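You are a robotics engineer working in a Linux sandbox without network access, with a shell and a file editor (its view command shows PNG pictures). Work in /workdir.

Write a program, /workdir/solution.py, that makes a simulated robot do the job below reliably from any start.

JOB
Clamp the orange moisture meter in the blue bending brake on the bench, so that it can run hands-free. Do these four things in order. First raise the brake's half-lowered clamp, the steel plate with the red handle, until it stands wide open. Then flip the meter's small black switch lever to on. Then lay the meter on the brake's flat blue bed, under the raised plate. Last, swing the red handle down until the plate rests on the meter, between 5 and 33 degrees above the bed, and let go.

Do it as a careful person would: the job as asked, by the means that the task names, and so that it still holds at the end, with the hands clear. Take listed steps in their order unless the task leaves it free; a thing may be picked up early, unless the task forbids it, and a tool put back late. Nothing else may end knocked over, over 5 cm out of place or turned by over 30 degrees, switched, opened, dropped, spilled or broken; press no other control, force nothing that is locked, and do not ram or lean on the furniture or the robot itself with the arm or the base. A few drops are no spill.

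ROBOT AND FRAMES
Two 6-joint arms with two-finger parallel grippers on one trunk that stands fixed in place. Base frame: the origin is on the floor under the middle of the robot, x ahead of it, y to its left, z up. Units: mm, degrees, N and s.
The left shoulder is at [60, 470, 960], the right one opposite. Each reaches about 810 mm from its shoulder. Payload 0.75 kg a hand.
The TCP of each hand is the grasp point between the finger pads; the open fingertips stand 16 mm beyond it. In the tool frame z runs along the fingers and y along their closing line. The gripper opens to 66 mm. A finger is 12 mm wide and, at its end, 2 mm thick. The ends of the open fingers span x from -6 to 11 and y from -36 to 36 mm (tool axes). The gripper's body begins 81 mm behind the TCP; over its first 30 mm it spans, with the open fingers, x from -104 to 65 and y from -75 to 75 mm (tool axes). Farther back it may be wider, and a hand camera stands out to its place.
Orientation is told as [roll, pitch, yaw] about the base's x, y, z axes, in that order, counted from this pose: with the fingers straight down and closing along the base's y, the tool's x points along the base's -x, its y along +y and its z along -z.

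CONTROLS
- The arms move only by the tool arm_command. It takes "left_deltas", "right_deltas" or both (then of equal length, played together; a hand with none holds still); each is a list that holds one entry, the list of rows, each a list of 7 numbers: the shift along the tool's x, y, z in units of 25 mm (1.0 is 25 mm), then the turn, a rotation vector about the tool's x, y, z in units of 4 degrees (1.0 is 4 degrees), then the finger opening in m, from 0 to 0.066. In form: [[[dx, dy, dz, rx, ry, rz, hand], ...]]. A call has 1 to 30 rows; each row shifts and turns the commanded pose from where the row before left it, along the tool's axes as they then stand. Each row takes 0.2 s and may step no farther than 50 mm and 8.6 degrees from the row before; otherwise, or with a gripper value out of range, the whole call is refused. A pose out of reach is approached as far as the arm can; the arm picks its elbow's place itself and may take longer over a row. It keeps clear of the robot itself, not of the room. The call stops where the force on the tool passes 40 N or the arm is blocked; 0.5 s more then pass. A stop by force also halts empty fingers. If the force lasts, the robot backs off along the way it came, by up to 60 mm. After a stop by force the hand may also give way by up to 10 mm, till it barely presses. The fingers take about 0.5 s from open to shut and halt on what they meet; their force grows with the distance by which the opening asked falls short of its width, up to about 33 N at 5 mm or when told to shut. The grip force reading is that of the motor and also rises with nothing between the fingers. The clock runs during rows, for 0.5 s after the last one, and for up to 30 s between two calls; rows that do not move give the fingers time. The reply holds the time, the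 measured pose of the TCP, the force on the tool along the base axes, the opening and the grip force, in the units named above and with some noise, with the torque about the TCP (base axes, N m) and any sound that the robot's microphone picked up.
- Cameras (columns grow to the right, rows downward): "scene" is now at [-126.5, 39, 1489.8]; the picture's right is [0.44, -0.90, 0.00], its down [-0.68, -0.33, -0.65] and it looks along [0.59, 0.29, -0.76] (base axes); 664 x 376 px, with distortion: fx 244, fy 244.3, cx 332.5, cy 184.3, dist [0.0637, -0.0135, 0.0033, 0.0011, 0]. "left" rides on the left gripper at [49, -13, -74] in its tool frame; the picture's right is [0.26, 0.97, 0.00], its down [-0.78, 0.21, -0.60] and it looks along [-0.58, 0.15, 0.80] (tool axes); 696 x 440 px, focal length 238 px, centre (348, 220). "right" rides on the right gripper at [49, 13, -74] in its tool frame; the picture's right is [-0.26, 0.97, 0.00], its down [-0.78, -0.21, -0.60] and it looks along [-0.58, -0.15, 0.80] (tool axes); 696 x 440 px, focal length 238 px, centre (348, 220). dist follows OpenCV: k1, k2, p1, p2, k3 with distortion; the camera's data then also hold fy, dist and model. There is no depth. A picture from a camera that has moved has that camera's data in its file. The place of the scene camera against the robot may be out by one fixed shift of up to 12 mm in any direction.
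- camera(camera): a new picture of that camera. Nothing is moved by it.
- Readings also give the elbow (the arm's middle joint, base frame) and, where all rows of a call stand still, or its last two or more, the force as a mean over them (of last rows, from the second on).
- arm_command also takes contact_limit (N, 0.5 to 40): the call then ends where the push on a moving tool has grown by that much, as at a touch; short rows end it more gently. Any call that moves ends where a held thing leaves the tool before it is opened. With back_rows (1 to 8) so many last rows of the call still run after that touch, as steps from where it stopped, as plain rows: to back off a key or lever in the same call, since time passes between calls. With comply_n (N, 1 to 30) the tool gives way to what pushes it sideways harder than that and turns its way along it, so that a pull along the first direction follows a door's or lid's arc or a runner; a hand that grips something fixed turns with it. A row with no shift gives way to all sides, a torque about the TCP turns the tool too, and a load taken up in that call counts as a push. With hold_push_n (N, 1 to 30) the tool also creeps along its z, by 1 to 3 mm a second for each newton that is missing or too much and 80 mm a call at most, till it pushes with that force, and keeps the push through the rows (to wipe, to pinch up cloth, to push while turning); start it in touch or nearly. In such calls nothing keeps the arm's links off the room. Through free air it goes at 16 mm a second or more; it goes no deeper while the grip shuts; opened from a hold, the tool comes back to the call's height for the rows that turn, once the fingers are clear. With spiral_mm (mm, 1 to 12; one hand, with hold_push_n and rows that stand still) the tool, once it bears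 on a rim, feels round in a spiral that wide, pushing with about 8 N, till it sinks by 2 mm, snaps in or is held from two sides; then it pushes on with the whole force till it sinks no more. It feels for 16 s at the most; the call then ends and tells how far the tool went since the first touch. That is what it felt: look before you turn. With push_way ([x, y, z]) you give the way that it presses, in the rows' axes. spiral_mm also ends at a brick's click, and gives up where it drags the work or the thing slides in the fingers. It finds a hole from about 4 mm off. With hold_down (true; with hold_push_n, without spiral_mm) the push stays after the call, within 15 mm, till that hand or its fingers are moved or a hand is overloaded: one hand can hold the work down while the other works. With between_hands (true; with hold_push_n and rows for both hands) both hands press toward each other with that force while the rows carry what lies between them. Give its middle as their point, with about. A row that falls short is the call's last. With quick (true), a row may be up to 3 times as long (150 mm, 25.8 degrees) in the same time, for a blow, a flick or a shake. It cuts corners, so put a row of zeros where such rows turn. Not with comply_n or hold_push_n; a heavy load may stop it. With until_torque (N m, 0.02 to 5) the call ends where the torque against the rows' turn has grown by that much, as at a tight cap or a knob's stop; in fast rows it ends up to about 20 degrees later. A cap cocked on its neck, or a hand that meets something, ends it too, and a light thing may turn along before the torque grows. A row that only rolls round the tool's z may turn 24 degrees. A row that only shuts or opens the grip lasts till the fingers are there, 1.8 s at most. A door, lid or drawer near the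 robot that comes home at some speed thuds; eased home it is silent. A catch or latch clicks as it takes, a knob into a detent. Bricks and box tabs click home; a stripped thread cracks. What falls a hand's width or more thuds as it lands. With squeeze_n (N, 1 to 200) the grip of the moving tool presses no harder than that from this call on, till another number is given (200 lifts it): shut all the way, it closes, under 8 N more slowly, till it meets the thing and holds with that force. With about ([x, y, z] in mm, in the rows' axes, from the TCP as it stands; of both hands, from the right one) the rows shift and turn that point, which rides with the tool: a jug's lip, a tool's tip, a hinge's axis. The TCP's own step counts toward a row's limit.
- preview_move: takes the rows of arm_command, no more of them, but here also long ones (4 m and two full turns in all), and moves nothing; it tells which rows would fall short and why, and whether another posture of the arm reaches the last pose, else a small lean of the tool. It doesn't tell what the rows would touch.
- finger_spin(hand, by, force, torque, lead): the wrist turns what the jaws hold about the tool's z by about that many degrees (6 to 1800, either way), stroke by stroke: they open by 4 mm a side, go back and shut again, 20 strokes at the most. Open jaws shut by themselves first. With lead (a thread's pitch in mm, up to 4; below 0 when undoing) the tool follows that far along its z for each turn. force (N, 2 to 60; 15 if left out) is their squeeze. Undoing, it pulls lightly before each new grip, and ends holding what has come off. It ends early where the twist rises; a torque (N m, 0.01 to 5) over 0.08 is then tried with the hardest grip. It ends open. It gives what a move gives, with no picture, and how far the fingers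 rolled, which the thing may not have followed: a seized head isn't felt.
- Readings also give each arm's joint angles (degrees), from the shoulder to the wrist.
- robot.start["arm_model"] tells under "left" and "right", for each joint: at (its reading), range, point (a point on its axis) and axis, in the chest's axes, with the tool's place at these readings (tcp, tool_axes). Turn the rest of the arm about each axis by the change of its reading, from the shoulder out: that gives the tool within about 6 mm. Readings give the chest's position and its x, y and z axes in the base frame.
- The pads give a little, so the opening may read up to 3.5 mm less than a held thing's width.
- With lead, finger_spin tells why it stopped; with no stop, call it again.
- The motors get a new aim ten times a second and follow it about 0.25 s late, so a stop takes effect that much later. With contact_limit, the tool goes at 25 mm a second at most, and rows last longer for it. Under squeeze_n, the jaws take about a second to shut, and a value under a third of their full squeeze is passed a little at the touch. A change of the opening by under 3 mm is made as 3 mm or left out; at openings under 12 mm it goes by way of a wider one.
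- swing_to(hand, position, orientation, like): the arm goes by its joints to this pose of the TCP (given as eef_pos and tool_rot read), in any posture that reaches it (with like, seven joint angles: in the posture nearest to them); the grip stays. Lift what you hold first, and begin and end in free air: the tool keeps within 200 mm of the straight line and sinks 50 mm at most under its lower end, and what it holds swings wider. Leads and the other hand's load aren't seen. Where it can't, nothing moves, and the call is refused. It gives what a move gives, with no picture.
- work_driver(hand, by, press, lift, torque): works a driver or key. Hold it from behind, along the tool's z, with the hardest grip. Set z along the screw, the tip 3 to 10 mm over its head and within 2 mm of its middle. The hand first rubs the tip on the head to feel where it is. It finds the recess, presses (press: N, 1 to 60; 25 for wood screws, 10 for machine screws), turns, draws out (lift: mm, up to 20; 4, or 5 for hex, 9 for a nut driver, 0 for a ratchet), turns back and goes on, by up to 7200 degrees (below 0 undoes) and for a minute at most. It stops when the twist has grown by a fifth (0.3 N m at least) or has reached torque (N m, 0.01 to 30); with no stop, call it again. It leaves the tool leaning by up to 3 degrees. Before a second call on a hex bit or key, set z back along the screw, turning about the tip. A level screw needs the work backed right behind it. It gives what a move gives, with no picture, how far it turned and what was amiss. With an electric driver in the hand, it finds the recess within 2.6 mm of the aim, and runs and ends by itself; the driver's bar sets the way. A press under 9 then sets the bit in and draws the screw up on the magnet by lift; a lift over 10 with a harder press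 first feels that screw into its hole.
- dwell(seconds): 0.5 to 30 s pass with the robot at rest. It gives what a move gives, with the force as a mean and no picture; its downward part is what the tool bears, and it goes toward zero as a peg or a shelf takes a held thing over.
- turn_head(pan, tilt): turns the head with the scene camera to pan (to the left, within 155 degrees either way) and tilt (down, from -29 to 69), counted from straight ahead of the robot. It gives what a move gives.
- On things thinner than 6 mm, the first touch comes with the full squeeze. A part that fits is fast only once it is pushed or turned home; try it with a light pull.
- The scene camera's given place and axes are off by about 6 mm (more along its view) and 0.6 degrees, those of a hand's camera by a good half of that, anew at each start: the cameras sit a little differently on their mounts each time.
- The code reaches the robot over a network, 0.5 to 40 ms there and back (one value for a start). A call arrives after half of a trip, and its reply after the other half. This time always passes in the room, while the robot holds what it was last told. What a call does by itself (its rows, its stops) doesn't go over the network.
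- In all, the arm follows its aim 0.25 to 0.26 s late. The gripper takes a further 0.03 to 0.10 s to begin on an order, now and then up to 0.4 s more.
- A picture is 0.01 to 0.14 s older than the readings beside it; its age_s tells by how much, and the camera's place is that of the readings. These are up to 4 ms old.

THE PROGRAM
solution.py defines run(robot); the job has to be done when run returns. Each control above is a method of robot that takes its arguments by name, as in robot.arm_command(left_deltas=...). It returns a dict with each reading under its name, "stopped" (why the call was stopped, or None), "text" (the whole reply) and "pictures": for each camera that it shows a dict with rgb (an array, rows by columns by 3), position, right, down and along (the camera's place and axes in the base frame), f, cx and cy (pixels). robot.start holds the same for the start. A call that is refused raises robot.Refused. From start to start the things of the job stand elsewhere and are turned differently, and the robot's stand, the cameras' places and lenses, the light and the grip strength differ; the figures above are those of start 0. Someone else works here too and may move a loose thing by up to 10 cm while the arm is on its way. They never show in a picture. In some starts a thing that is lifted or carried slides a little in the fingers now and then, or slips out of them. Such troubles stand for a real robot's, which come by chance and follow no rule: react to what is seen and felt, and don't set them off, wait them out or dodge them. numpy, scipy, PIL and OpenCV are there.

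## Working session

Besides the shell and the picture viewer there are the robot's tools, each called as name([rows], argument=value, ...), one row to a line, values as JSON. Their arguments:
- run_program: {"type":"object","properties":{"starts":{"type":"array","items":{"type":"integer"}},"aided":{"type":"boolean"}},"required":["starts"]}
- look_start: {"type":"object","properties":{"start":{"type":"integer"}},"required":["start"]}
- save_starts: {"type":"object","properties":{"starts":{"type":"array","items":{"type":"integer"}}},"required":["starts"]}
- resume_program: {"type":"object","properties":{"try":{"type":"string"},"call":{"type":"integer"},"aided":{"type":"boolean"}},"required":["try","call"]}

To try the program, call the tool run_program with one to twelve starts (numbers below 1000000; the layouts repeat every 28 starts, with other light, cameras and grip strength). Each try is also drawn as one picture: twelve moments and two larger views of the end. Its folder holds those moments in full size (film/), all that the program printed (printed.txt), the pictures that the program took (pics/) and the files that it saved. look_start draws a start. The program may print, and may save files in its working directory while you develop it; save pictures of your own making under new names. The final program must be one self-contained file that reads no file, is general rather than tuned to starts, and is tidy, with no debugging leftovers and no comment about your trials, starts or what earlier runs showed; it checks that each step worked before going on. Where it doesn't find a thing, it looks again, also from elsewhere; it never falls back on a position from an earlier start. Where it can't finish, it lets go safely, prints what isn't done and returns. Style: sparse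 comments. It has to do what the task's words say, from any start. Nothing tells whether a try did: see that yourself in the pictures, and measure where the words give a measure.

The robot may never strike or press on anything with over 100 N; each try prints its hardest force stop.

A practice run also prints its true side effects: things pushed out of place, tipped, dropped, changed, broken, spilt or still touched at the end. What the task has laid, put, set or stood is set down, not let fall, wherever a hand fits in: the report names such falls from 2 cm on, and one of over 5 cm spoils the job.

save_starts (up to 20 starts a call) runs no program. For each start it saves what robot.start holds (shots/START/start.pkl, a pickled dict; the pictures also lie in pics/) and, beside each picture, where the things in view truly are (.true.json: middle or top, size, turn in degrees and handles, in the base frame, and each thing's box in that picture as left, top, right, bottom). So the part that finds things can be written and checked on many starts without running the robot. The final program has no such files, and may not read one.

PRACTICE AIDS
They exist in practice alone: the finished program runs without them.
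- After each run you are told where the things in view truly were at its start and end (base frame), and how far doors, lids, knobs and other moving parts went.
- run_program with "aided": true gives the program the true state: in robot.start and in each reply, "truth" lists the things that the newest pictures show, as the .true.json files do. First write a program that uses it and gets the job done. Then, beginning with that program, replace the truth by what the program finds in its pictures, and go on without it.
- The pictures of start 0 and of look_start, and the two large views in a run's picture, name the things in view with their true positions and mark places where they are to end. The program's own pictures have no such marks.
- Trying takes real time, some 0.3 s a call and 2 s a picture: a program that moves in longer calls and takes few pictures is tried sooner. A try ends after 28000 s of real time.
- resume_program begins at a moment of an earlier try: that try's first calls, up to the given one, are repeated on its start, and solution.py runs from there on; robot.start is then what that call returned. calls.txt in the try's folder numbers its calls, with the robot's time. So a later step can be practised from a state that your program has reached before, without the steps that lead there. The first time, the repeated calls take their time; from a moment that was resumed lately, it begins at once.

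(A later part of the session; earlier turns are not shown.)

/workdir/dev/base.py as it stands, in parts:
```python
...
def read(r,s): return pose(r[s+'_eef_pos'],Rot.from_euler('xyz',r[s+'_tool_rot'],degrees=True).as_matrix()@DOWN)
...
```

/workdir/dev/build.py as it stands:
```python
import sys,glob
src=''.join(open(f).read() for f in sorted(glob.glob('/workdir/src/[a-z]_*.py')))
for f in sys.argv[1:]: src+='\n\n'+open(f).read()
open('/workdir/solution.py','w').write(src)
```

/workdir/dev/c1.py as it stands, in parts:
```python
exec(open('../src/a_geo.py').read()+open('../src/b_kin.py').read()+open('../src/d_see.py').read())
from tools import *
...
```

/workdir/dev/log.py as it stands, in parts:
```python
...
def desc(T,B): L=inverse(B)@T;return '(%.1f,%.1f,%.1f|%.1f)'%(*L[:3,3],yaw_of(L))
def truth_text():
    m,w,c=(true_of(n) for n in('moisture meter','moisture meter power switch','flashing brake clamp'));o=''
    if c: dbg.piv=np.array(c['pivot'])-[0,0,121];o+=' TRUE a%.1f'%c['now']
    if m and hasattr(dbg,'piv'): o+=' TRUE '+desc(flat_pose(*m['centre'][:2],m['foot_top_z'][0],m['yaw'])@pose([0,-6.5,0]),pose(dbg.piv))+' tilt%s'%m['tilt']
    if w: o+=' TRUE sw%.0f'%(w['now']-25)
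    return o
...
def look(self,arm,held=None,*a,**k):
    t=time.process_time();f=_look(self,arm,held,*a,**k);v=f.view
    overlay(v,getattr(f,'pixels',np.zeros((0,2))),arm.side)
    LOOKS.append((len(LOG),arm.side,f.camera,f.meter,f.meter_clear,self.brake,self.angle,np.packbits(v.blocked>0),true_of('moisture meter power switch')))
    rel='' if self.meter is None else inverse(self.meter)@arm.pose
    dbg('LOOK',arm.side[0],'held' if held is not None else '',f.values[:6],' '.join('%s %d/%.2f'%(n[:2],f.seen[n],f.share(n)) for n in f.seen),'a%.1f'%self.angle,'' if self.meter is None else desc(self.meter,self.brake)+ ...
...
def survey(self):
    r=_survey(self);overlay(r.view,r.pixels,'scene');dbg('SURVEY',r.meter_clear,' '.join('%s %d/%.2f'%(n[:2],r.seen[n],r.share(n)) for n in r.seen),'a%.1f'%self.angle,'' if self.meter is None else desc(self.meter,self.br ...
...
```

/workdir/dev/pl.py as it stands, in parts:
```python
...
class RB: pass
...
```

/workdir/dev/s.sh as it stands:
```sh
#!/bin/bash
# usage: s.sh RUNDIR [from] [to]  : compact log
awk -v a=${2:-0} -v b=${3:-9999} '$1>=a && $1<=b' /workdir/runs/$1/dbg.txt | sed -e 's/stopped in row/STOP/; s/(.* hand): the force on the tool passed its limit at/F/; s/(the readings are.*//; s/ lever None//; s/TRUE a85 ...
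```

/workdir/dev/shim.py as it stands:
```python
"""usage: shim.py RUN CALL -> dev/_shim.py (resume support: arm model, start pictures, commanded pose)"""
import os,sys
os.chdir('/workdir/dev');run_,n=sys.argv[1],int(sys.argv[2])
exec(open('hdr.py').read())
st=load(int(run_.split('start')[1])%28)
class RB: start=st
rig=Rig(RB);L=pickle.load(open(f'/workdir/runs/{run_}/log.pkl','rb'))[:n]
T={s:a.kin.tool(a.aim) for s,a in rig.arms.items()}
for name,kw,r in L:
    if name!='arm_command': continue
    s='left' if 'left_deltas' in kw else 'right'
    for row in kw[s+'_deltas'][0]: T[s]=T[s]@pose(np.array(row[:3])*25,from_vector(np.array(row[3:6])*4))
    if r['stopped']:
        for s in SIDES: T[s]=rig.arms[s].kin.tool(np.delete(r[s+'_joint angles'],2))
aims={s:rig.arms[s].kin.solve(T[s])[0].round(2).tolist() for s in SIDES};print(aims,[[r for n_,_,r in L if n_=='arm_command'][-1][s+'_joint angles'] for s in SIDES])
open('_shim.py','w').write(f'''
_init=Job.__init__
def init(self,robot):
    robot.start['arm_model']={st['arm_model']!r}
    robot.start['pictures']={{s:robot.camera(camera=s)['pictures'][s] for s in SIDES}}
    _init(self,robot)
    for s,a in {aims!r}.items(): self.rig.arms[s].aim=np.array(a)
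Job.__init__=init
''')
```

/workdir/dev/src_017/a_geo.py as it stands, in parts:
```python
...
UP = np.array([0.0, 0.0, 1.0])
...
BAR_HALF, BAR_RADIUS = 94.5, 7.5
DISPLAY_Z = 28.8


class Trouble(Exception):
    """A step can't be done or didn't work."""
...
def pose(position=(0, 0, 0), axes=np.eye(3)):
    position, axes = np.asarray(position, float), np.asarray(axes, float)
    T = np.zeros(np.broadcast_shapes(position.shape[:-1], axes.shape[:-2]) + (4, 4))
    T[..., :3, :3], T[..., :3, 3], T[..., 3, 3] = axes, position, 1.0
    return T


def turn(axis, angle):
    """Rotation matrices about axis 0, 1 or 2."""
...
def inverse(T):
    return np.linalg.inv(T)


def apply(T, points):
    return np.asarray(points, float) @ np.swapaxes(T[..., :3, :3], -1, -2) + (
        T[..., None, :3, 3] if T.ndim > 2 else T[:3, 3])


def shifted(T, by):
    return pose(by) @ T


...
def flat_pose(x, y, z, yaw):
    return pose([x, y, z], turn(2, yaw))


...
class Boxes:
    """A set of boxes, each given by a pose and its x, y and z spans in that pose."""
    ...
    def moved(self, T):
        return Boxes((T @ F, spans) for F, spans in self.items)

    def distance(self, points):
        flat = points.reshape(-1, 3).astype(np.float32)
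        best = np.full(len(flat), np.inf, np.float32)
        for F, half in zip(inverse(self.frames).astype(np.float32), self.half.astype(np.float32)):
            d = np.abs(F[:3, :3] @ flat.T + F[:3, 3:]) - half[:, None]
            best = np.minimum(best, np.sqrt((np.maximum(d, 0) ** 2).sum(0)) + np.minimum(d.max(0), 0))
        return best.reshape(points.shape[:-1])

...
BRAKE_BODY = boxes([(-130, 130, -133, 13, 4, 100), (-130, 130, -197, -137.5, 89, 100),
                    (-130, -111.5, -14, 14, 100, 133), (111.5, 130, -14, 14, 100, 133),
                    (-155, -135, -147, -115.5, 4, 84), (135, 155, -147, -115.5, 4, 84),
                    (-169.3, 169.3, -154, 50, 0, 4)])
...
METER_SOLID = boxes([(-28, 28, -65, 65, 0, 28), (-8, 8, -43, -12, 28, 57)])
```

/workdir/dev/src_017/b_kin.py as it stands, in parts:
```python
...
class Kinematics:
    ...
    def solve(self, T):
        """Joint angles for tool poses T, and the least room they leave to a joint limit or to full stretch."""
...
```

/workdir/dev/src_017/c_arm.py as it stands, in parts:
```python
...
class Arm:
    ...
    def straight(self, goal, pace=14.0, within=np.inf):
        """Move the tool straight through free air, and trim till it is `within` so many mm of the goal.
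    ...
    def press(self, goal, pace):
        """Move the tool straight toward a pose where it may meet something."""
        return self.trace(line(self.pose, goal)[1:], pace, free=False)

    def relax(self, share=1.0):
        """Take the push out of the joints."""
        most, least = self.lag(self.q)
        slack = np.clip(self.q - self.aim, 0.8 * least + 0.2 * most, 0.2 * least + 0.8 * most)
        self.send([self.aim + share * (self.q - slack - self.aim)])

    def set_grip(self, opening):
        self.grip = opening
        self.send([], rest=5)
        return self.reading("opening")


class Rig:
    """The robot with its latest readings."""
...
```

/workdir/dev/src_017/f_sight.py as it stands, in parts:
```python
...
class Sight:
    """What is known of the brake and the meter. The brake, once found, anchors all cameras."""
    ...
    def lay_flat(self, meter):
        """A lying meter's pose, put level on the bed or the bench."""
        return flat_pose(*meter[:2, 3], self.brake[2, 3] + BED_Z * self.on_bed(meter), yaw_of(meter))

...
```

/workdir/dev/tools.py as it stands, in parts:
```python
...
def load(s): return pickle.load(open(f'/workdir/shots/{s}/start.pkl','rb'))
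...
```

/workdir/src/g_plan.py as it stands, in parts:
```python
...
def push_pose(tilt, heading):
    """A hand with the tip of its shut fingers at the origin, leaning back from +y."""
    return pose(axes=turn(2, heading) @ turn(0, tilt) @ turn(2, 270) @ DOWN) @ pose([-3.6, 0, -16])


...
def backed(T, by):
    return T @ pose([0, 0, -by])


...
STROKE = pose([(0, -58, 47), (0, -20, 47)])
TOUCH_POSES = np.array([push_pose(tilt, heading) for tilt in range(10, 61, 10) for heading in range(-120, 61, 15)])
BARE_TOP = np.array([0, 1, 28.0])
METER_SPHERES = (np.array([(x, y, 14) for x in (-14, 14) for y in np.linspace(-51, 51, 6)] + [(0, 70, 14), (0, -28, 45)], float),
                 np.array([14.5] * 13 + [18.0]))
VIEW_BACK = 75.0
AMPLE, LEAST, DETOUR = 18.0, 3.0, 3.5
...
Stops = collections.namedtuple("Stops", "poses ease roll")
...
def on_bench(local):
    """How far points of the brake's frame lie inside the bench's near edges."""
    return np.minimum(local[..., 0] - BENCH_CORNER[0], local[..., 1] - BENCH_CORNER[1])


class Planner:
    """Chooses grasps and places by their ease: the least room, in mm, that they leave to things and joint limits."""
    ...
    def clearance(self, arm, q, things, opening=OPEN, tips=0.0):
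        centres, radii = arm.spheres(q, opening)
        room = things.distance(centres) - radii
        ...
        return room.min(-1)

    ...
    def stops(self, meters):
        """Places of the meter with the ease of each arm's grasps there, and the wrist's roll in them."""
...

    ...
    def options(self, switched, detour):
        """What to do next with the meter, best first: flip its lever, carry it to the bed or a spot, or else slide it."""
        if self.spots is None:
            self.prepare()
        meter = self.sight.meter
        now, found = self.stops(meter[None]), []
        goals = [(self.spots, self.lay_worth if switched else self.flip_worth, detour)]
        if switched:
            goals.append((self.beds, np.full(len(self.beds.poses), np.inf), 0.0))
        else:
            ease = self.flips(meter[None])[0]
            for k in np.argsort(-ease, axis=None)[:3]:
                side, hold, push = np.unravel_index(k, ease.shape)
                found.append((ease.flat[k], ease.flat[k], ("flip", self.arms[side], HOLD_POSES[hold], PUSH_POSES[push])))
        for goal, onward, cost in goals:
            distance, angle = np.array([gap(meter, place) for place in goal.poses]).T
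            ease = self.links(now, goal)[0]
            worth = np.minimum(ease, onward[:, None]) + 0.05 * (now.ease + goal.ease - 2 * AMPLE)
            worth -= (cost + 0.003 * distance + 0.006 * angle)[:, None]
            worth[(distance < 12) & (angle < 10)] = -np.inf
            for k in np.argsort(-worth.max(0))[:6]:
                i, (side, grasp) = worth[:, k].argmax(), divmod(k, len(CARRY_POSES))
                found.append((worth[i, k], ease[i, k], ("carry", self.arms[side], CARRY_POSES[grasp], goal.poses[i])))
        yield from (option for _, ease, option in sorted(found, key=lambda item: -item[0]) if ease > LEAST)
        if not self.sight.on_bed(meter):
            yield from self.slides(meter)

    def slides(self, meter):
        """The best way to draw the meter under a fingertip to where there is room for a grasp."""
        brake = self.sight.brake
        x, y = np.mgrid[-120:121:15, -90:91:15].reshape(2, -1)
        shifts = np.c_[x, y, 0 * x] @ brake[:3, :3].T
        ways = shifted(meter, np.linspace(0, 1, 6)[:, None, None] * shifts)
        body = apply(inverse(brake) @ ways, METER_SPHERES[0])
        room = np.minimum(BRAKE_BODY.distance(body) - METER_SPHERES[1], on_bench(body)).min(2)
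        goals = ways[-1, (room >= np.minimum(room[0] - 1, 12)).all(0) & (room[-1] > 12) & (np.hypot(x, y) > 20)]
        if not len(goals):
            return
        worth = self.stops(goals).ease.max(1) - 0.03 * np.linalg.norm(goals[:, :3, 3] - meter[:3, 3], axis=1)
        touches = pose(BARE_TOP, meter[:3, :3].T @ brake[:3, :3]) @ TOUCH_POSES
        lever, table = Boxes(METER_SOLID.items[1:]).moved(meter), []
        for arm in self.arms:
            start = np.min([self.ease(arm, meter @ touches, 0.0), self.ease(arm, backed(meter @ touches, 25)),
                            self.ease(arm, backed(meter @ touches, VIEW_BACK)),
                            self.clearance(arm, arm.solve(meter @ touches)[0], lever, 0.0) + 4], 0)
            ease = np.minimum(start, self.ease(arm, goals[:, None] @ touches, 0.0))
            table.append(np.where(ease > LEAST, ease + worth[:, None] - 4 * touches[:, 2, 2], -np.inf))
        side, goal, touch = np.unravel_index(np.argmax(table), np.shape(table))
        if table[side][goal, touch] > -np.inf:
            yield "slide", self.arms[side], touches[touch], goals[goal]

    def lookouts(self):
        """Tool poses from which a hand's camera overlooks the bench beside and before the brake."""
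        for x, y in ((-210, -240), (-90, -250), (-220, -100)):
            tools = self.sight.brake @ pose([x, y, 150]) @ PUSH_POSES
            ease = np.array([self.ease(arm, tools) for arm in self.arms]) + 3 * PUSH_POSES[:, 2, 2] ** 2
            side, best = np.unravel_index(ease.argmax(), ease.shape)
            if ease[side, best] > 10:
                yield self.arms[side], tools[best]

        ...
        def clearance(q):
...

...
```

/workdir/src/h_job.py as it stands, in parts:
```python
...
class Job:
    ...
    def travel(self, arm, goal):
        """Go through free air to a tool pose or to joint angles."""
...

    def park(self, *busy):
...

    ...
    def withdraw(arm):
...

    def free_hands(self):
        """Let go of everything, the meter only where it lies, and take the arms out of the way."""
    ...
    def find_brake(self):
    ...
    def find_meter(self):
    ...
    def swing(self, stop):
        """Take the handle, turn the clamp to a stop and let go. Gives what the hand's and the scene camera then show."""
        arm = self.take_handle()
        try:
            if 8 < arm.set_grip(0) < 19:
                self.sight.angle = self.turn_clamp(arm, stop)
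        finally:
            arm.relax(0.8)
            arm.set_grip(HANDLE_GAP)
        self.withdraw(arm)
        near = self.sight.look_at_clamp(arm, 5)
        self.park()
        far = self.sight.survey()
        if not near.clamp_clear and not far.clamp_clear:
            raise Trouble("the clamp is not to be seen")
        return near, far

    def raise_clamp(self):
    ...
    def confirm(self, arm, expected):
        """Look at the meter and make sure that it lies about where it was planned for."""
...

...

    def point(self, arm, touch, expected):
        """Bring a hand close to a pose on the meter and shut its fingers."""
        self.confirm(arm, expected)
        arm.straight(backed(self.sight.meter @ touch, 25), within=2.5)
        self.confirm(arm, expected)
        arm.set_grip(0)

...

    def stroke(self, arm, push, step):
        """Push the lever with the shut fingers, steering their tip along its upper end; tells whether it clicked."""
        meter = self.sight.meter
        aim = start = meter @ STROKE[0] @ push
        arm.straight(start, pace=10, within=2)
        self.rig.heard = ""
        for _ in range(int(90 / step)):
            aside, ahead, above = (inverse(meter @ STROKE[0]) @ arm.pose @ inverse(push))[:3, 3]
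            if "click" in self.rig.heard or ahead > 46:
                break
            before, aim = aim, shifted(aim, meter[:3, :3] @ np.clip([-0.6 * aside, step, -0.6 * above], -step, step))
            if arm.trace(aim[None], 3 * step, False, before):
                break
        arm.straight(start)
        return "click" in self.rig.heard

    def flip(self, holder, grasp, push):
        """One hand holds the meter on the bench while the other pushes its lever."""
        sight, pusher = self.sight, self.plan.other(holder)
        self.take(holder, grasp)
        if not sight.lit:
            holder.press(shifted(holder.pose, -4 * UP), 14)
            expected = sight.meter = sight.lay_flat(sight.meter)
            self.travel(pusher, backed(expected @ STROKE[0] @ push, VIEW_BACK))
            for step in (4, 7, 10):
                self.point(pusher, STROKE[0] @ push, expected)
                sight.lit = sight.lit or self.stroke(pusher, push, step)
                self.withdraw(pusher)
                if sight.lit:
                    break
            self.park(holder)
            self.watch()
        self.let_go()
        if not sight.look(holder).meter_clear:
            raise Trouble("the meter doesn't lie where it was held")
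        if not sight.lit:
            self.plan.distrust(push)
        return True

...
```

View /workdir/pics/z.png

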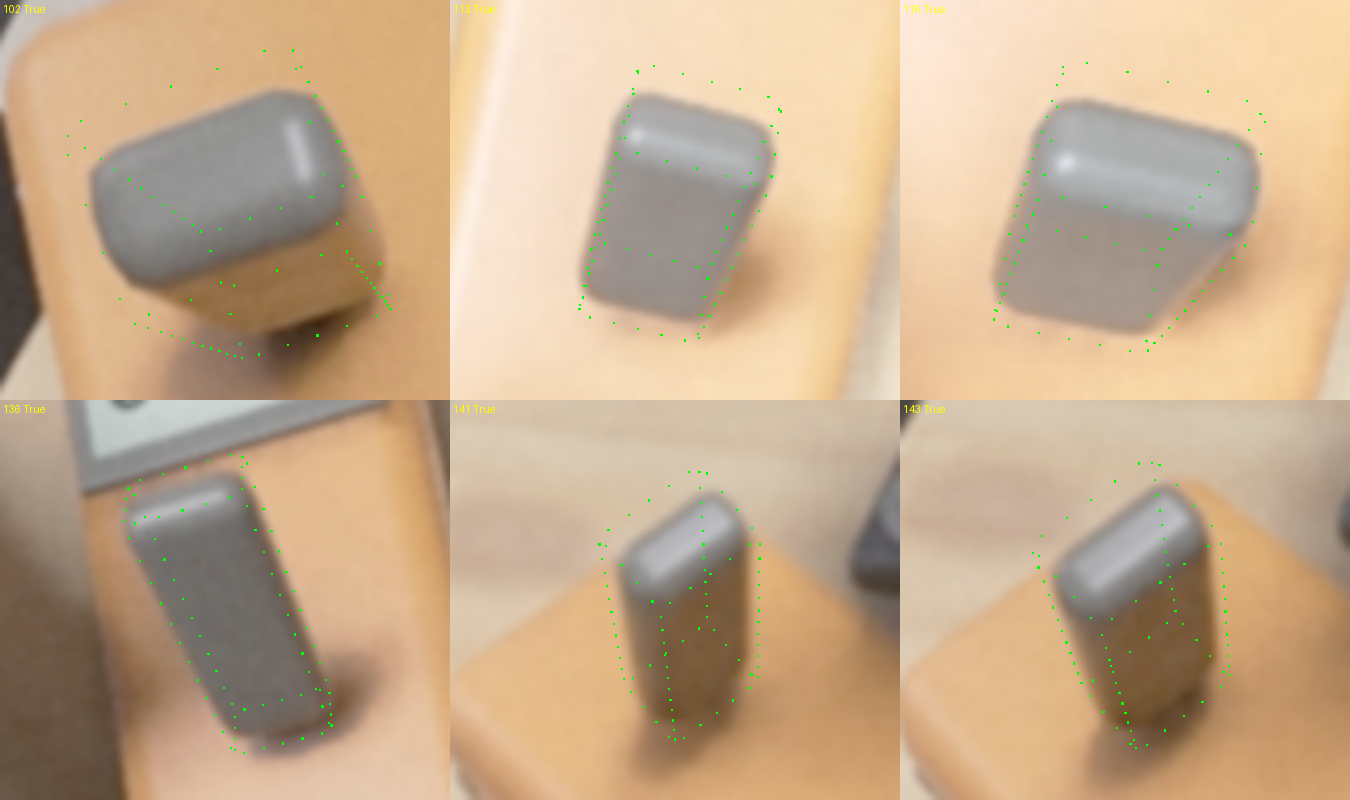

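```bash
cd /workdir; python3 - <<'E'
p='src/g_plan.py';s=open(p).read()
a=s.index('TOUCH_POSES =');b=s.index('METER_SPHERES =')
s=s[:a]+'''PINCH_POSES = np.array([pose([0, 0, 21]) @ push_pose(tilt, heading) @ pose([0, 0, 8])
                        for tilt in range(-60, 61, 10) for heading in (0, 90, 180, 270)])
PINCH_GAP = 30.0
'''+s[b:]
a=s.index('    def slides(');b=s.index('    def lookouts(')
s=s[:a]+'''    def tows(self, meter, switched):
        """The best way to draw the meter by its lever to where there is room for a grasp of its case."""
        brake = self.sight.brake
        x, y = np.mgrid[-120:121:15, -90:91:15].reshape(2, -1)
        ways = shifted(meter, np.linspace(0, 1, 6)[:, None, None] * (np.c_[x, y, 0 * x] @ brake[:3, :3].T))
        body = apply(inverse(brake) @ ways, METER_SPHERES[0])
        room = np.minimum(BRAKE_BODY.distance(body) - METER_SPHERES[1], on_bench(body)).min(2)
        goals = ways[-1, (room >= np.minimum(room[0] - 1, 12)).all(0) & (room[-1] > 12) & (np.hypot(x, y) > 20)]
        if not len(goals):
            return
        worth = self.stops(goals).ease.max(1) - 0.03 * np.linalg.norm(goals[:, :3, 3] - meter[:3, 3], axis=1)
        pinches = pose(LEVER_PIVOT, turn(0, -LEVER_LEAN if switched else LEVER_LEAN)) @ PINCH_POSES
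        tools, case, table = meter @ pinches, Boxes(METER_SOLID.items[:1]).moved(meter), []
        for arm in self.arms:
            start = np.min([self.ease(arm, tools, PINCH_GAP), self.ease(arm, backed(tools, 30)) + 3,
                            self.ease(arm, backed(tools, VIEW_BACK)) + 3,
                            self.clearance(arm, arm.solve(tools)[0], case, PINCH_GAP) + 12], 0)
            ease = np.minimum(start, self.ease(arm, goals[:, None] @ pinches, PINCH_GAP))
            table.append(np.where(ease > LEAST, ease + worth[:, None], -np.inf))
        side, goal, pinch = np.unravel_index(np.argmax(table), np.shape(table))
        if table[side][goal, pinch] > -np.inf:
            yield "tow", self.arms[side], pinches[pinch], goals[goal]

'''+s[b:]
s=s.replace('yield from self.slides(meter)','yield from self.tows(meter, switched)').replace('or else slide it','or else tow it')
open(p,'w').write(s)
p='src/a_geo.py';s=open(p).read()
s=s.replace('DISPLAY_Z = 28.8\n','DISPLAY_Z = 28.8\nLEVER_PIVOT, LEVER_LEAN = (0.0, -27.7, 30.0), 25.0\n')
open(p,'w').write(s)
p='src/h_job.py';s=open(p).read()
a=s.index('    def point(');b=s.index('    def stroke(')
s=s[:a]+'''    def close_in(self, arm, touch, expected):
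        """Bring a hand from its viewpoint close to a pose on the meter."""
        self.confirm(arm, expected)
        arm.straight(backed(self.sight.meter @ touch, 30), within=2.5)
        self.confirm(arm, expected)

    def tow(self, arm, pinch, goal):
        """Take the meter by its lever and draw it along the bench."""
        sight, expected = self.sight, self.sight.meter
        self.park(arm)
        self.travel(arm, backed(expected @ pinch, VIEW_BACK))
        self.close_in(arm, pinch, expected)
        arm.set_grip(PINCH_GAP)
        arm.straight(sight.meter @ pinch, pace=8, within=2.5)
        try:
            if 3 < arm.set_grip(0) < 18:
                arm.press(shifted(goal @ pinch, 2 * UP), 7)
                sight.meter = sight.lay_flat(arm.pose @ inverse(pinch))
        finally:
            arm.relax()
            arm.set_grip(PINCH_GAP)
        self.withdraw(arm)
        if not sight.look(arm).meter_clear:
            raise Trouble("the meter doesn't lie where it was drawn")
        return True

'''+s[b:]
s=s.replace('''        arm.straight(start, pace=10, within=2)
        self.rig.heard''','''        arm.set_grip(0)
        arm.straight(start, pace=10, within=2)
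        self.rig.heard''')
s=s.replace('''        arm.straight(start)
        return "click" in self.rig.heard''','''        arm.straight(start)
        self.withdraw(arm)
        return "click" in self.rig.heard''')
s=s.replace('''                self.point(pusher, STROKE[0] @ push, expected)
                sight.lit = sight.lit or self.stroke(pusher, push, step)
                self.withdraw(pusher)
''','''                self.close_in(pusher, STROKE[0] @ push, expected)
                sight.lit = sight.lit or self.stroke(pusher, push, step)
''')
open(p,'w').write(s)
E
sed -i "s/'slide'/'tow'/" dev/log.py dev/mc4.py; cd dev; cat > mc3.py <<'E'
exec(open('pl.py').read().split("if __name__")[0])
res=pickle.load(open('mc.pkl','rb'));bad=[r for r in res if not r[5]]+[(16,(570.,235.),-82.2,-238.4,-102.2,0,0),(27,(570.,185.),-140.7,-219.8,-119,0,0)]
r=RB();r.start=load(0);rig=Rig(r);S=Sight(rig);P=Planner(rig,S);S.angle=85
for b in bad:
    S.brake=flat_pose(*b[1],860,0);M=S.meter=S.brake@flat_pose(b[2],b[3],0,b[4]);o='%d %d,%d (%.0f,%.0f|%.0f)'%(b[0],*b[1],*b[2:5]);t=time.time()
    for sw in(False,True):
      o+=' ||'
      for _,arm,touch,goal in P.tows(M,sw):
        z=(M@touch)[:3,2];o+=' %s %s t%.0f h%.0f cam%.1f>%s e%.0f/%.0f c%.0f next %.0f'%(arm.side[0],'x' if abs(touch[0,1])>.9 else 'y',np.degrees(np.arccos(-z[2])),np.degrees(np.arctan2(-z[0],z[1])),touch[2,0],desc(goal,S.brake),P.ease(arm,(M@touch)[None],30.)[0],P.ease(arm,(goal@touch)[None],30.)[0],P.clearance(arm,arm.solve(M@touch)[0],Boxes(METER_SOLID.items[:1]).moved(M),30.),P.stops(goal[None]).ease.max())
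    print(o)
E
python3 mc3.py
```

```text
6 570,235 (-81,-210|-105) || l y t32 h-64 cam0.3>(-141,-255,0|-105) e7/7 c5 next 17 || r y t63 h-1 cam0.8>(-141,-255,0|-105) e18/18 c4 next 17
6 570,235 (-107,-213|-105) || l y t32 h-64 cam0.3>(-152,-243,0|-105) e11/18 c5 next 17 || r y t63 h-1 cam-0.8>(-152,-243,0|-105) e18/18 c6 next 17
6 570,235 (-77,-202|-105) || r y t46 h-42 cam0.6>(-197,-202,0|-105) e10/7 c4 next 17 || r y t63 h-1 cam0.8>(-137,-247,0|-105) e16/18 c4 next 17
8 570,235 (-97,-214|83) || r y t63 h7 cam-0.8>(-127,-244,0|83) e17/18 c6 next 17 || r y t32 h-56 cam0.3>(-127,-244,0|83) e18/18 c5 next 17
8 570,235 (-111,-214|83) || r y t63 h7 cam-0.8>(-126,-244,0|83) e18/18 c6 next 17 || r y t32 h-56 cam0.3>(-126,-244,0|83) e18/18 c5 next 17
8 570,235 (-101,-222|83) || r y t63 h7 cam-0.8>(-131,-237,0|83) e18/18 c6 next 17 || r y t38 h-43 cam-0.5>(-131,-237,0|83) e18/18 c6 next 17
10 570,235 (-110,-234|-114) || r y t38 h-60 cam-0.5>(-155,-249,0|-114) e18/18 c6 next 17 || r y t63 h-10 cam-0.8>(-155,-249,0|-114) e18/18 c6 next 17
10 570,235 (-125,-207|-114) || l y t38 h-60 cam0.5>(-170,-237,0|-114) e17/18 c5 next 17 || r y t63 h-10 cam-0.8>(-170,-237,0|-114) e18/18 c6 next 17
10 570,235 (-100,-240|-114) || l y t32 h-73 cam-0.3>(-160,-240,0|-114) e18/18 c6 next 17 || r y t63 h-10 cam-0.8>(-160,-240,0|-114) e18/18 c6 next 17
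11 570,235 (-111,-240|64) || r y t63 h-12 cam-0.8>(-171,-240,0|64) e18/18 c6 next 17 || r y t32 h-75 cam-0.3>(-171,-240,0|64) e18/18 c6 next 17
11 570,235 (-138,-208|64) || r y t63 h-12 cam-0.8>(-168,-238,0|64) e18/18 c6 next 17 || l y t32 h-75 cam0.3>(-168,-238,0|64) e18/17 c5 next 17
16 570,235 (-58,-235|-102) || r y t38 h-48 cam-0.5>(-133,-250,0|-102) e18/18 c6 next 17 || r y t63 h2 cam-0.8>(-133,-250,0|-102) e18/18 c6 next 17
16 570,235 (-104,-224|-102) || l x t55 h-102 cam0.8>(-134,-254,0|-102) e17/18 c10 next 17 || r y t63 h2 cam-0.8>(-134,-254,0|-102) e18/18 c6 next 17
16 570,235 (-82,-227|-102) || r y t38 h-48 cam-0.5>(-127,-257,0|-102) e18/18 c6 next 17 || r y t63 h2 cam-0.8>(-127,-257,0|-102) e18/18 c6 next 17
16 570,235 (-100,-229|-102) || l x t65 h-102 cam-0.9>(-130,-244,0|-102) e18/18 c13 next 17 || r y t63 h2 cam-0.8>(-130,-244,0|-102) e18/18 c6 next 17
27 570,185 (-83,-231|-110) || r y t38 h-56 cam-0.5>(-143,-246,0|-110) e18/18 c6 next 17 || r y t63 h-6 cam-0.8>(-143,-246,0|-110) e18/18 c6 next 17
27 570,185 (-130,-202|-110) || r y t38 h-56 cam-0.5>(-175,-217,0|-110) e15/18 c6 next 17 || r y t63 h-6 cam-0.8>(-175,-217,0|-110) e18/18 c6 next 17
27 570,185 (-133,-215|-110) || l x t65 h-110 cam-0.9>(-163,-230,0|-110) e18/18 c13 next 17 || r y t63 h-6 cam-0.8>(-163,-230,0|-110) e18/18 c6 next 17
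27 570,185 (-90,-243|-110) || r y t32 h-69 cam-0.3>(-150,-243,0|-110) e18/18 c6 next 17 || r y t63 h-6 cam-0.8>(-150,-243,0|-110) e18/18 c6 next 17
13 620,235 (-66,-222|76) || || r y t38 h-50 cam0.5>(-141,-252,0|76) e17/18 c5 next 17
13 620,235 (-62,-200|76) || || r y t63 h-28 cam0.8>(-137,-245,0|76) e13/11 c4 next 17
13 620,235 (-95,-221|76) || r y t63 h-0 cam0.8>(-140,-251,0|76) e10/18 c4 next 17 || r y t38 h-50 cam0.5>(-140,-251,0|76) e18/18 c5 next 17
13 620,235 (-47,-244|76) || || r y t38 h-50 cam0.5>(-137,-244,0|76) e17/18 c5 next 17
13 620,235 (-100,-221|76) || r y t63 h-0 cam0.8>(-130,-251,0|76) e12/18 c4 next 17 || r y t38 h-50 cam0.5>(-130,-251,0|76) e18/18 c5 next 17
13 620,235 (-48,-254|76) || || r y t38 h-50 cam-0.5>(-138,-254,0|76) e18/18 c6 next 17
16 570,235 (-82,-238|-102) || r y t32 h-61 cam-0.3>(-127,-253,0|-102) e18/18 c6 next 17 || r y t63 h2 cam-0.8>(-127,-253,0|-102) e18/18 c6 next 17
27 570,185 (-141,-220|-119) || l x t65 h-119 cam-0.9>(-171,-235,0|-119) e18/18 c13 next 17 || r y t63 h-15 cam-0.8>(-171,-235,0|-119) e18/18 c6 next 17
```

```bash
cd /workdir; python3 - <<'E'
p='src/g_plan.py';s=open(p).read()
a=s.index('PINCH_POSES =');b=s.index('PINCH_GAP =')
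s=s[:a]+'''PINCHES = [(tilt, heading, skew) for tilt in range(-70, 71, 10) for heading in (0, 90, 180, 270) for skew in (-15, 0, 15)]
PINCH_POSES = np.array([pose([0, 0, 21]) @ push_pose(tilt, heading + skew) @ pose([0, 0, 8]) for tilt, heading, skew in PINCHES])
PINCH_COSTS = np.array([0.3 * abs(skew) + 0.02 * abs(tilt - 35) for tilt, _, skew in PINCHES])
'''+s[b:]
s=s.replace("ease + worth[:, None], -np.inf))","ease + worth[:, None] - PINCH_COSTS, -np.inf))")
open(p,'w').write(s)
E
cd dev; time python3 mc3.py | cut -c1-170 | tail -12; cd ..; python3 dev/shim.py 021_start111 139; python3 dev/build.py dev/log.py dev/_shim.py && echo built
```

```text
27 570,185 (-83,-231|-110) || r y t38 h-56 cam-0.5>(-143,-246,0|-110) e18/18 c6 next 17 || r y t38 h16 cam0.5>(-143,-246,0|-110) e18/18 c5 next 17
27 570,185 (-130,-202|-110) || l y t27 h-87 cam0.2>(-175,-217,0|-110) e14/18 c5 next 17 || r y t38 h16 cam0.5>(-175,-217,0|-110) e18/18 c5 next 17
27 570,185 (-133,-215|-110) || l x t55 h-110 cam0.8>(-163,-230,0|-110) e18/18 c10 next 17 || r y t32 h29 cam0.3>(-163,-230,0|-110) e17/18 c5 next 17
27 570,185 (-90,-243|-110) || r y t32 h-69 cam-0.3>(-150,-243,0|-110) e18/18 c6 next 17 || r y t32 h29 cam0.3>(-150,-243,0|-110) e18/18 c5 next 17
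13 620,235 (-66,-222|76) || r y t66 h-19 cam0.8>(-141,-252,0|76) e18/18 c5 next 17 || r y t38 h-50 cam0.5>(-141,-252,0|76) e17/18 c5 next 17
13 620,235 (-62,-200|76) || r y t66 h-19 cam0.8>(-137,-245,0|76) e12/18 c5 next 17 || r y t72 h-23 cam0.9>(-137,-245,0|76) e14/18 c2 next 17
13 620,235 (-95,-221|76) || r y t72 h-5 cam0.9>(-140,-251,0|76) e15/18 c2 next 17 || r y t38 h-50 cam0.5>(-140,-251,0|76) e18/18 c5 next 17
13 620,235 (-47,-244|76) || r y t66 h-19 cam0.8>(-137,-244,0|76) e17/18 c5 next 17 || r y t38 h-50 cam0.5>(-137,-244,0|76) e17/18 c5 next 17
13 620,235 (-100,-221|76) || r y t72 h-5 cam-0.9>(-130,-251,0|76) e16/18 c6 next 17 || r y t38 h-50 cam0.5>(-130,-251,0|76) e18/18 c5 next 17
13 620,235 (-48,-254|76) || r y t66 h-19 cam0.8>(-138,-254,0|76) e18/18 c5 next 17 || r y t38 h-50 cam0.5>(-138,-254,0|76) e18/18 c5 next 17
16 570,235 (-82,-238|-102) || r y t32 h-61 cam-0.3>(-127,-253,0|-102) e18/18 c6 next 17 || r y t46 h15 cam0.6>(-127,-253,0|-102) e18/18 c4 next 17
27 570,185 (-141,-220|-119) || l x t55 h-119 cam0.8>(-171,-235,0|-119) e18/18 c10 next 17 || r y t32 h20 cam0.3>(-171,-235,0|-119) e18/18 c5 next 17
{'left': [24.82, -45.9, 109.9, 0.29, 100.1, 0.07], 'right': [24.83, -45.99, 110.0, 0.5, 100.05, 0.18]} [[25.4, -46.3, 0.0, 110.0, 0.1, 99.9, 0.1], [25.5, -45.2, 0.0, 109.6, 0.0, 100.0, 0.3]]
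built
real	0m10.893s
user	0m19.865s
sys	0m0.351s
```

```bash
cd /workdir; printf '_i2=Job.__init__\ndef i2(self,robot):\n    _i2(self,robot);self.sight.lit=True\nJob.__init__=i2\n' > dev/_lit.py; python3 dev/build.py dev/log.py dev/_shim.py dev/_lit.py && echo built
```

```text
built
```

resume_program(try="021_start111", call=139, aided=true)

```text
start 111: the program ran to its end; ended at 386 s after 76 calls; force stops 0; side effects: none; picture: runs/023_start111/film.png
truly, at the start (base frame, mm): flashing brake clamp middle [570.0, 120.0, 1035.0], turned to 35.0 degrees (shut 0.0, open 85.0); moisture meter power switch middle [378.0, 1.0, 904.0], turned to -0.0 degrees (shut 0.0, open 50.0); moisture meter middle [416.0, -13.0, 874.0], turned -110.0 degrees; flashing brake bed top [570.0, 55.0, 960.0], turned 0.0 degrees; emergency light cord middle [565.0, 363.0, 1117.0]; duct fan wheel middle [577.0, 570.0, 960.0], turned to -0.0 degrees (shut 0.0, open 360.0); anchors tilt bin middle [488.0, 217.0, 1321.0], turned to -0.0 degrees (shut 0.0, open 42.0); duct fan power switch middle [580.0, 686.0, 907.0], turned to -0.0 degrees (shut 0.0, open 50.0); barb tees tilt bin middle [612.0, 217.0, 1321.0], turned to -0.0 degrees (shut 0.0, open 42.0)
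truly, at the end (base frame, mm): flashing brake clamp middle [570.0, 106.0, 1010.0], turned to 15.9 degrees (shut 0.0, open 85.0); moisture meter power switch middle [513.0, 27.0, 1004.0], turned to 50.0 degrees (shut 0.0, open 50.0); moisture meter middle [538.0, 41.0, 974.0], turned -60.0 degrees; flashing brake bed top [570.0, 55.0, 960.0], turned 0.0 degrees; anchors tilt bin middle [488.0, 217.0, 1321.0], turned to -0.0 degrees (shut 0.0, open 42.0)
truly, parts that move: flashing brake clamp turns from 0 (shut) to 85 (open) degrees: 35 at the start, 15.9 to 85 on the way, 15.9 at the end; moisture meter power switch turns from 0 (shut) to 50 (open) degrees: -0 at the start, -0 to 50 on the way, 50 at the end; duct fan wheel turns from 0 (shut) to 360 (open) degrees: -0 at the start, -0 to -0 on the way, -0 at the end; anchors tilt bin turns from 0 (shut) to 42 (open) degrees: -0 at the start, -0 to -0 on the way, -0 at the end; duct fan power switch turns from 0 (shut) to 50 (open) degrees: -0 at the start, -0 to -0 on the way, -0 at the end; barb tees tilt bin turns from 0 (shut) to 42 (open) degrees: -0 at the start, -0 to -0 on the way, -0 at the end; flashing brake apron lever turns from 0 (shut) to 92 (open) degrees: -0 at the start, -0 to -0 on the way, -0 at the end; flashing strip leg turns from 0 (shut) to 110 (open) degrees: 0 at the start, 0 to 0 on the way, 0 at the end
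Done: the meter is on, and the plate rests on it at 16 degrees.
```

```bash
cd /workdir; dev/s.sh 023_start111 0 24 | cut -c1-200; dev/s.sh 023_start111 24 | grep -E '==|!!|STOP|heard'
```

```text
2 SURVEY True be 55/0.75 br 225/0.77 cl 104/0.80 me 22/0.69 di 10/0.80 a85.5 (-138.8,-220.3,0.0|-119.9) TRUE (-140.7,-219.8,0.0|-119.0) tilt0 sw25
2 == find_meter
3 SURVEY True be 55/0.74 br 225/0.77 cl 104/0.80 me 22/0.70 di 10/0.78 a85.6 (-138.9,-220.3,0.0|-119.8) TRUE (-140.7,-219.8,0.0|-119.0) tilt0 sw25
3 == tow right g-16 t-23 c+1 (-183.9,-235.3,0.0|-119.8)
4 r n 27 t 257.0 at [433.3 -76.7 975.5] F [-18 -15 -2] o 65.5 
5 LOOK r [ 4.4 -7.8 -1.1 1.1 -1.5 1.7] be 129/0.85 br 122/0.63 me 105/0.80 di 63/0.88 a85.6 (-141.2,-221.0,0.0|-119.2) tcp [ 34.2 22.3 115.8] t-23 ON TRUE (-140.7,-219.8,0.0|-119.0) tilt0 sw25
6 r n 5 t 258.8 at [423.5 -54.8 941.5] F [4 2 7] o 65.5 
7 r n 2 t 259.7 at [423.1 -56.3 938.1] F [1 3 4] o 65.5 
8 LOOK r [ 0.3 0.6 0.6 0. -0.1 0.1] be 116/0.85 br 96/0.64 me 121/0.78 di 59/0.92 a85.6 (-140.9,-221.1,0.0|-119.2) tcp [16. -4.4 80.1] t-23 ON TRUE (-140.7,-219.8,0.0|-119.0) tilt0 sw25
9 r n 5 t 261.7 at [422.5 -56.9 936.5] F [-4 -3 2] o 29.6 
10 r n 5 t 263.2 at [419.5 -42.5 913. ] F [2 1 5] o 29.6 
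11 r n 5 t 264.9 at [419.2 -42.1 913. ] F [ 0 -2 6] o 7.2 
12 r n 22 t 269.8 at [376.1 -55.6 912.8] F [18 15 -2] o 7.2 
13 r n 1 t 270.6 at [375.9 -55.5 912.8] F [ 8 7 -3] o 7.2 
14 r n 5 t 272.7 at [375.7 -55.5 912.8] F [2 2 0] o 30.2 
15 r n 6 t 274.4 at [385.4 -82.5 958.7] F [-1 1 -9] o 30.2 
16 r n 5 t 277.0 at [385.7 -82.8 958.8] F [-2 -2 0] o 66.1 
17 LOOK r [ 1.6 -0.9 -0.5 0.2 0.7 -0.2] be 121/0.86 br 15/0.79 me 113/0.83 di 65/0.86 a85.6 (-182.1,-235.5,0.0|-120.6) tcp [25.1 7. 99.7] t-24 ON TRUE (-182.6,-234.8,0.0|-120.0) tilt0 sw25
17 == carry right g-10 t44 c+1 (-40.0,-146.0,100.0|-60.0)
17 == take right g-10 t44 c+1
18 r n 30 t 284.5 at [238.3 73.5 995. ] F [ -7 -21 -4] o 66.1 
19 r n 15 t 288.0 at [341.8 -27.4 930.1] F [ -8 -28 -2] o 66.1 
20 LOOK r [-4.8 3.2 -1.4 -2.1 2.2 0.6] be 97/0.73 br 319/0.65 me 122/0.79 di 62/0.90 a85.6 (-181.8,-235.2,0.0|-120.6) tcp [ -0.3 -66.7 70.2] t43 ON TRUE (-182.6,-234.8,0.0|-120.0) tilt0 sw25
21 r n 6 t 290.0 at [358. -36.1 916.6] F [ 9 29 -2] o 66.1 
22 r n 3 t 291.1 at [369.6 -43.1 903.6] F [1 7 5] o 66.1 
23 LOOK r [ 0.5 0.1 0.7 -0.2 0.4 -0.1] be 78/0.63 br 243/0.54 me 155/0.75 di 78/0.89 a85.6 (-182.4,-234.8,0.0|-120.6) tcp [ -0.8 -27.8 45.7] t44 ON TRUE (-182.6,-234.8,0.0|-120.0) tilt0 sw25
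24 r n 6 t 293.1 at [384.4 -52.4 879.2] F [0 6 5] o 66.1 
40 == set_down (-40.0,-146.0,100.0|-60.0)
44 == let_go
49 == lower_clamp
49 == swing 15.25
```

```bash
cd /workdir; cat > dev/_x.py <<'E'
def do(self):
    self.find_brake();self.sight.survey();self.raise_clamp();self.find_meter();P=self.plan;S=self.sight
    stops=P.stops
    def bad(goals):
        s=stops(goals);L=inverse(S.brake)@goals;e=np.clip(-s.ease.max(1),-20,6)+0.12*L[:,0,3]+30
        return Stops(goals,e[:,None],None)
    for k in range(4):
        P.stops=bad if k%2==0 else stops
        o=list(P.tows(S.meter,False));P.stops=stops
        if not o: print('none');break
        before=S.meter
        try: self.tow(*o[0][1:])
        except Trouble as t: print(t);self.free_hands();self.find_meter()
        z=(before@o[0][2])[:3,2]
        print(o[0][1].side,'xy'[int(abs(o[0][2][0,1])<.9)],'t%.0f'%np.degrees(np.arccos(-z[2])),desc(before,S.brake),'goal',desc(o[0][3],S.brake),'got',desc(S.meter,S.brake),truth_text()[-22:])
Job.do=do
E
python3 dev/build.py dev/log.py dev/_x.py && echo built
```

```text
built
```

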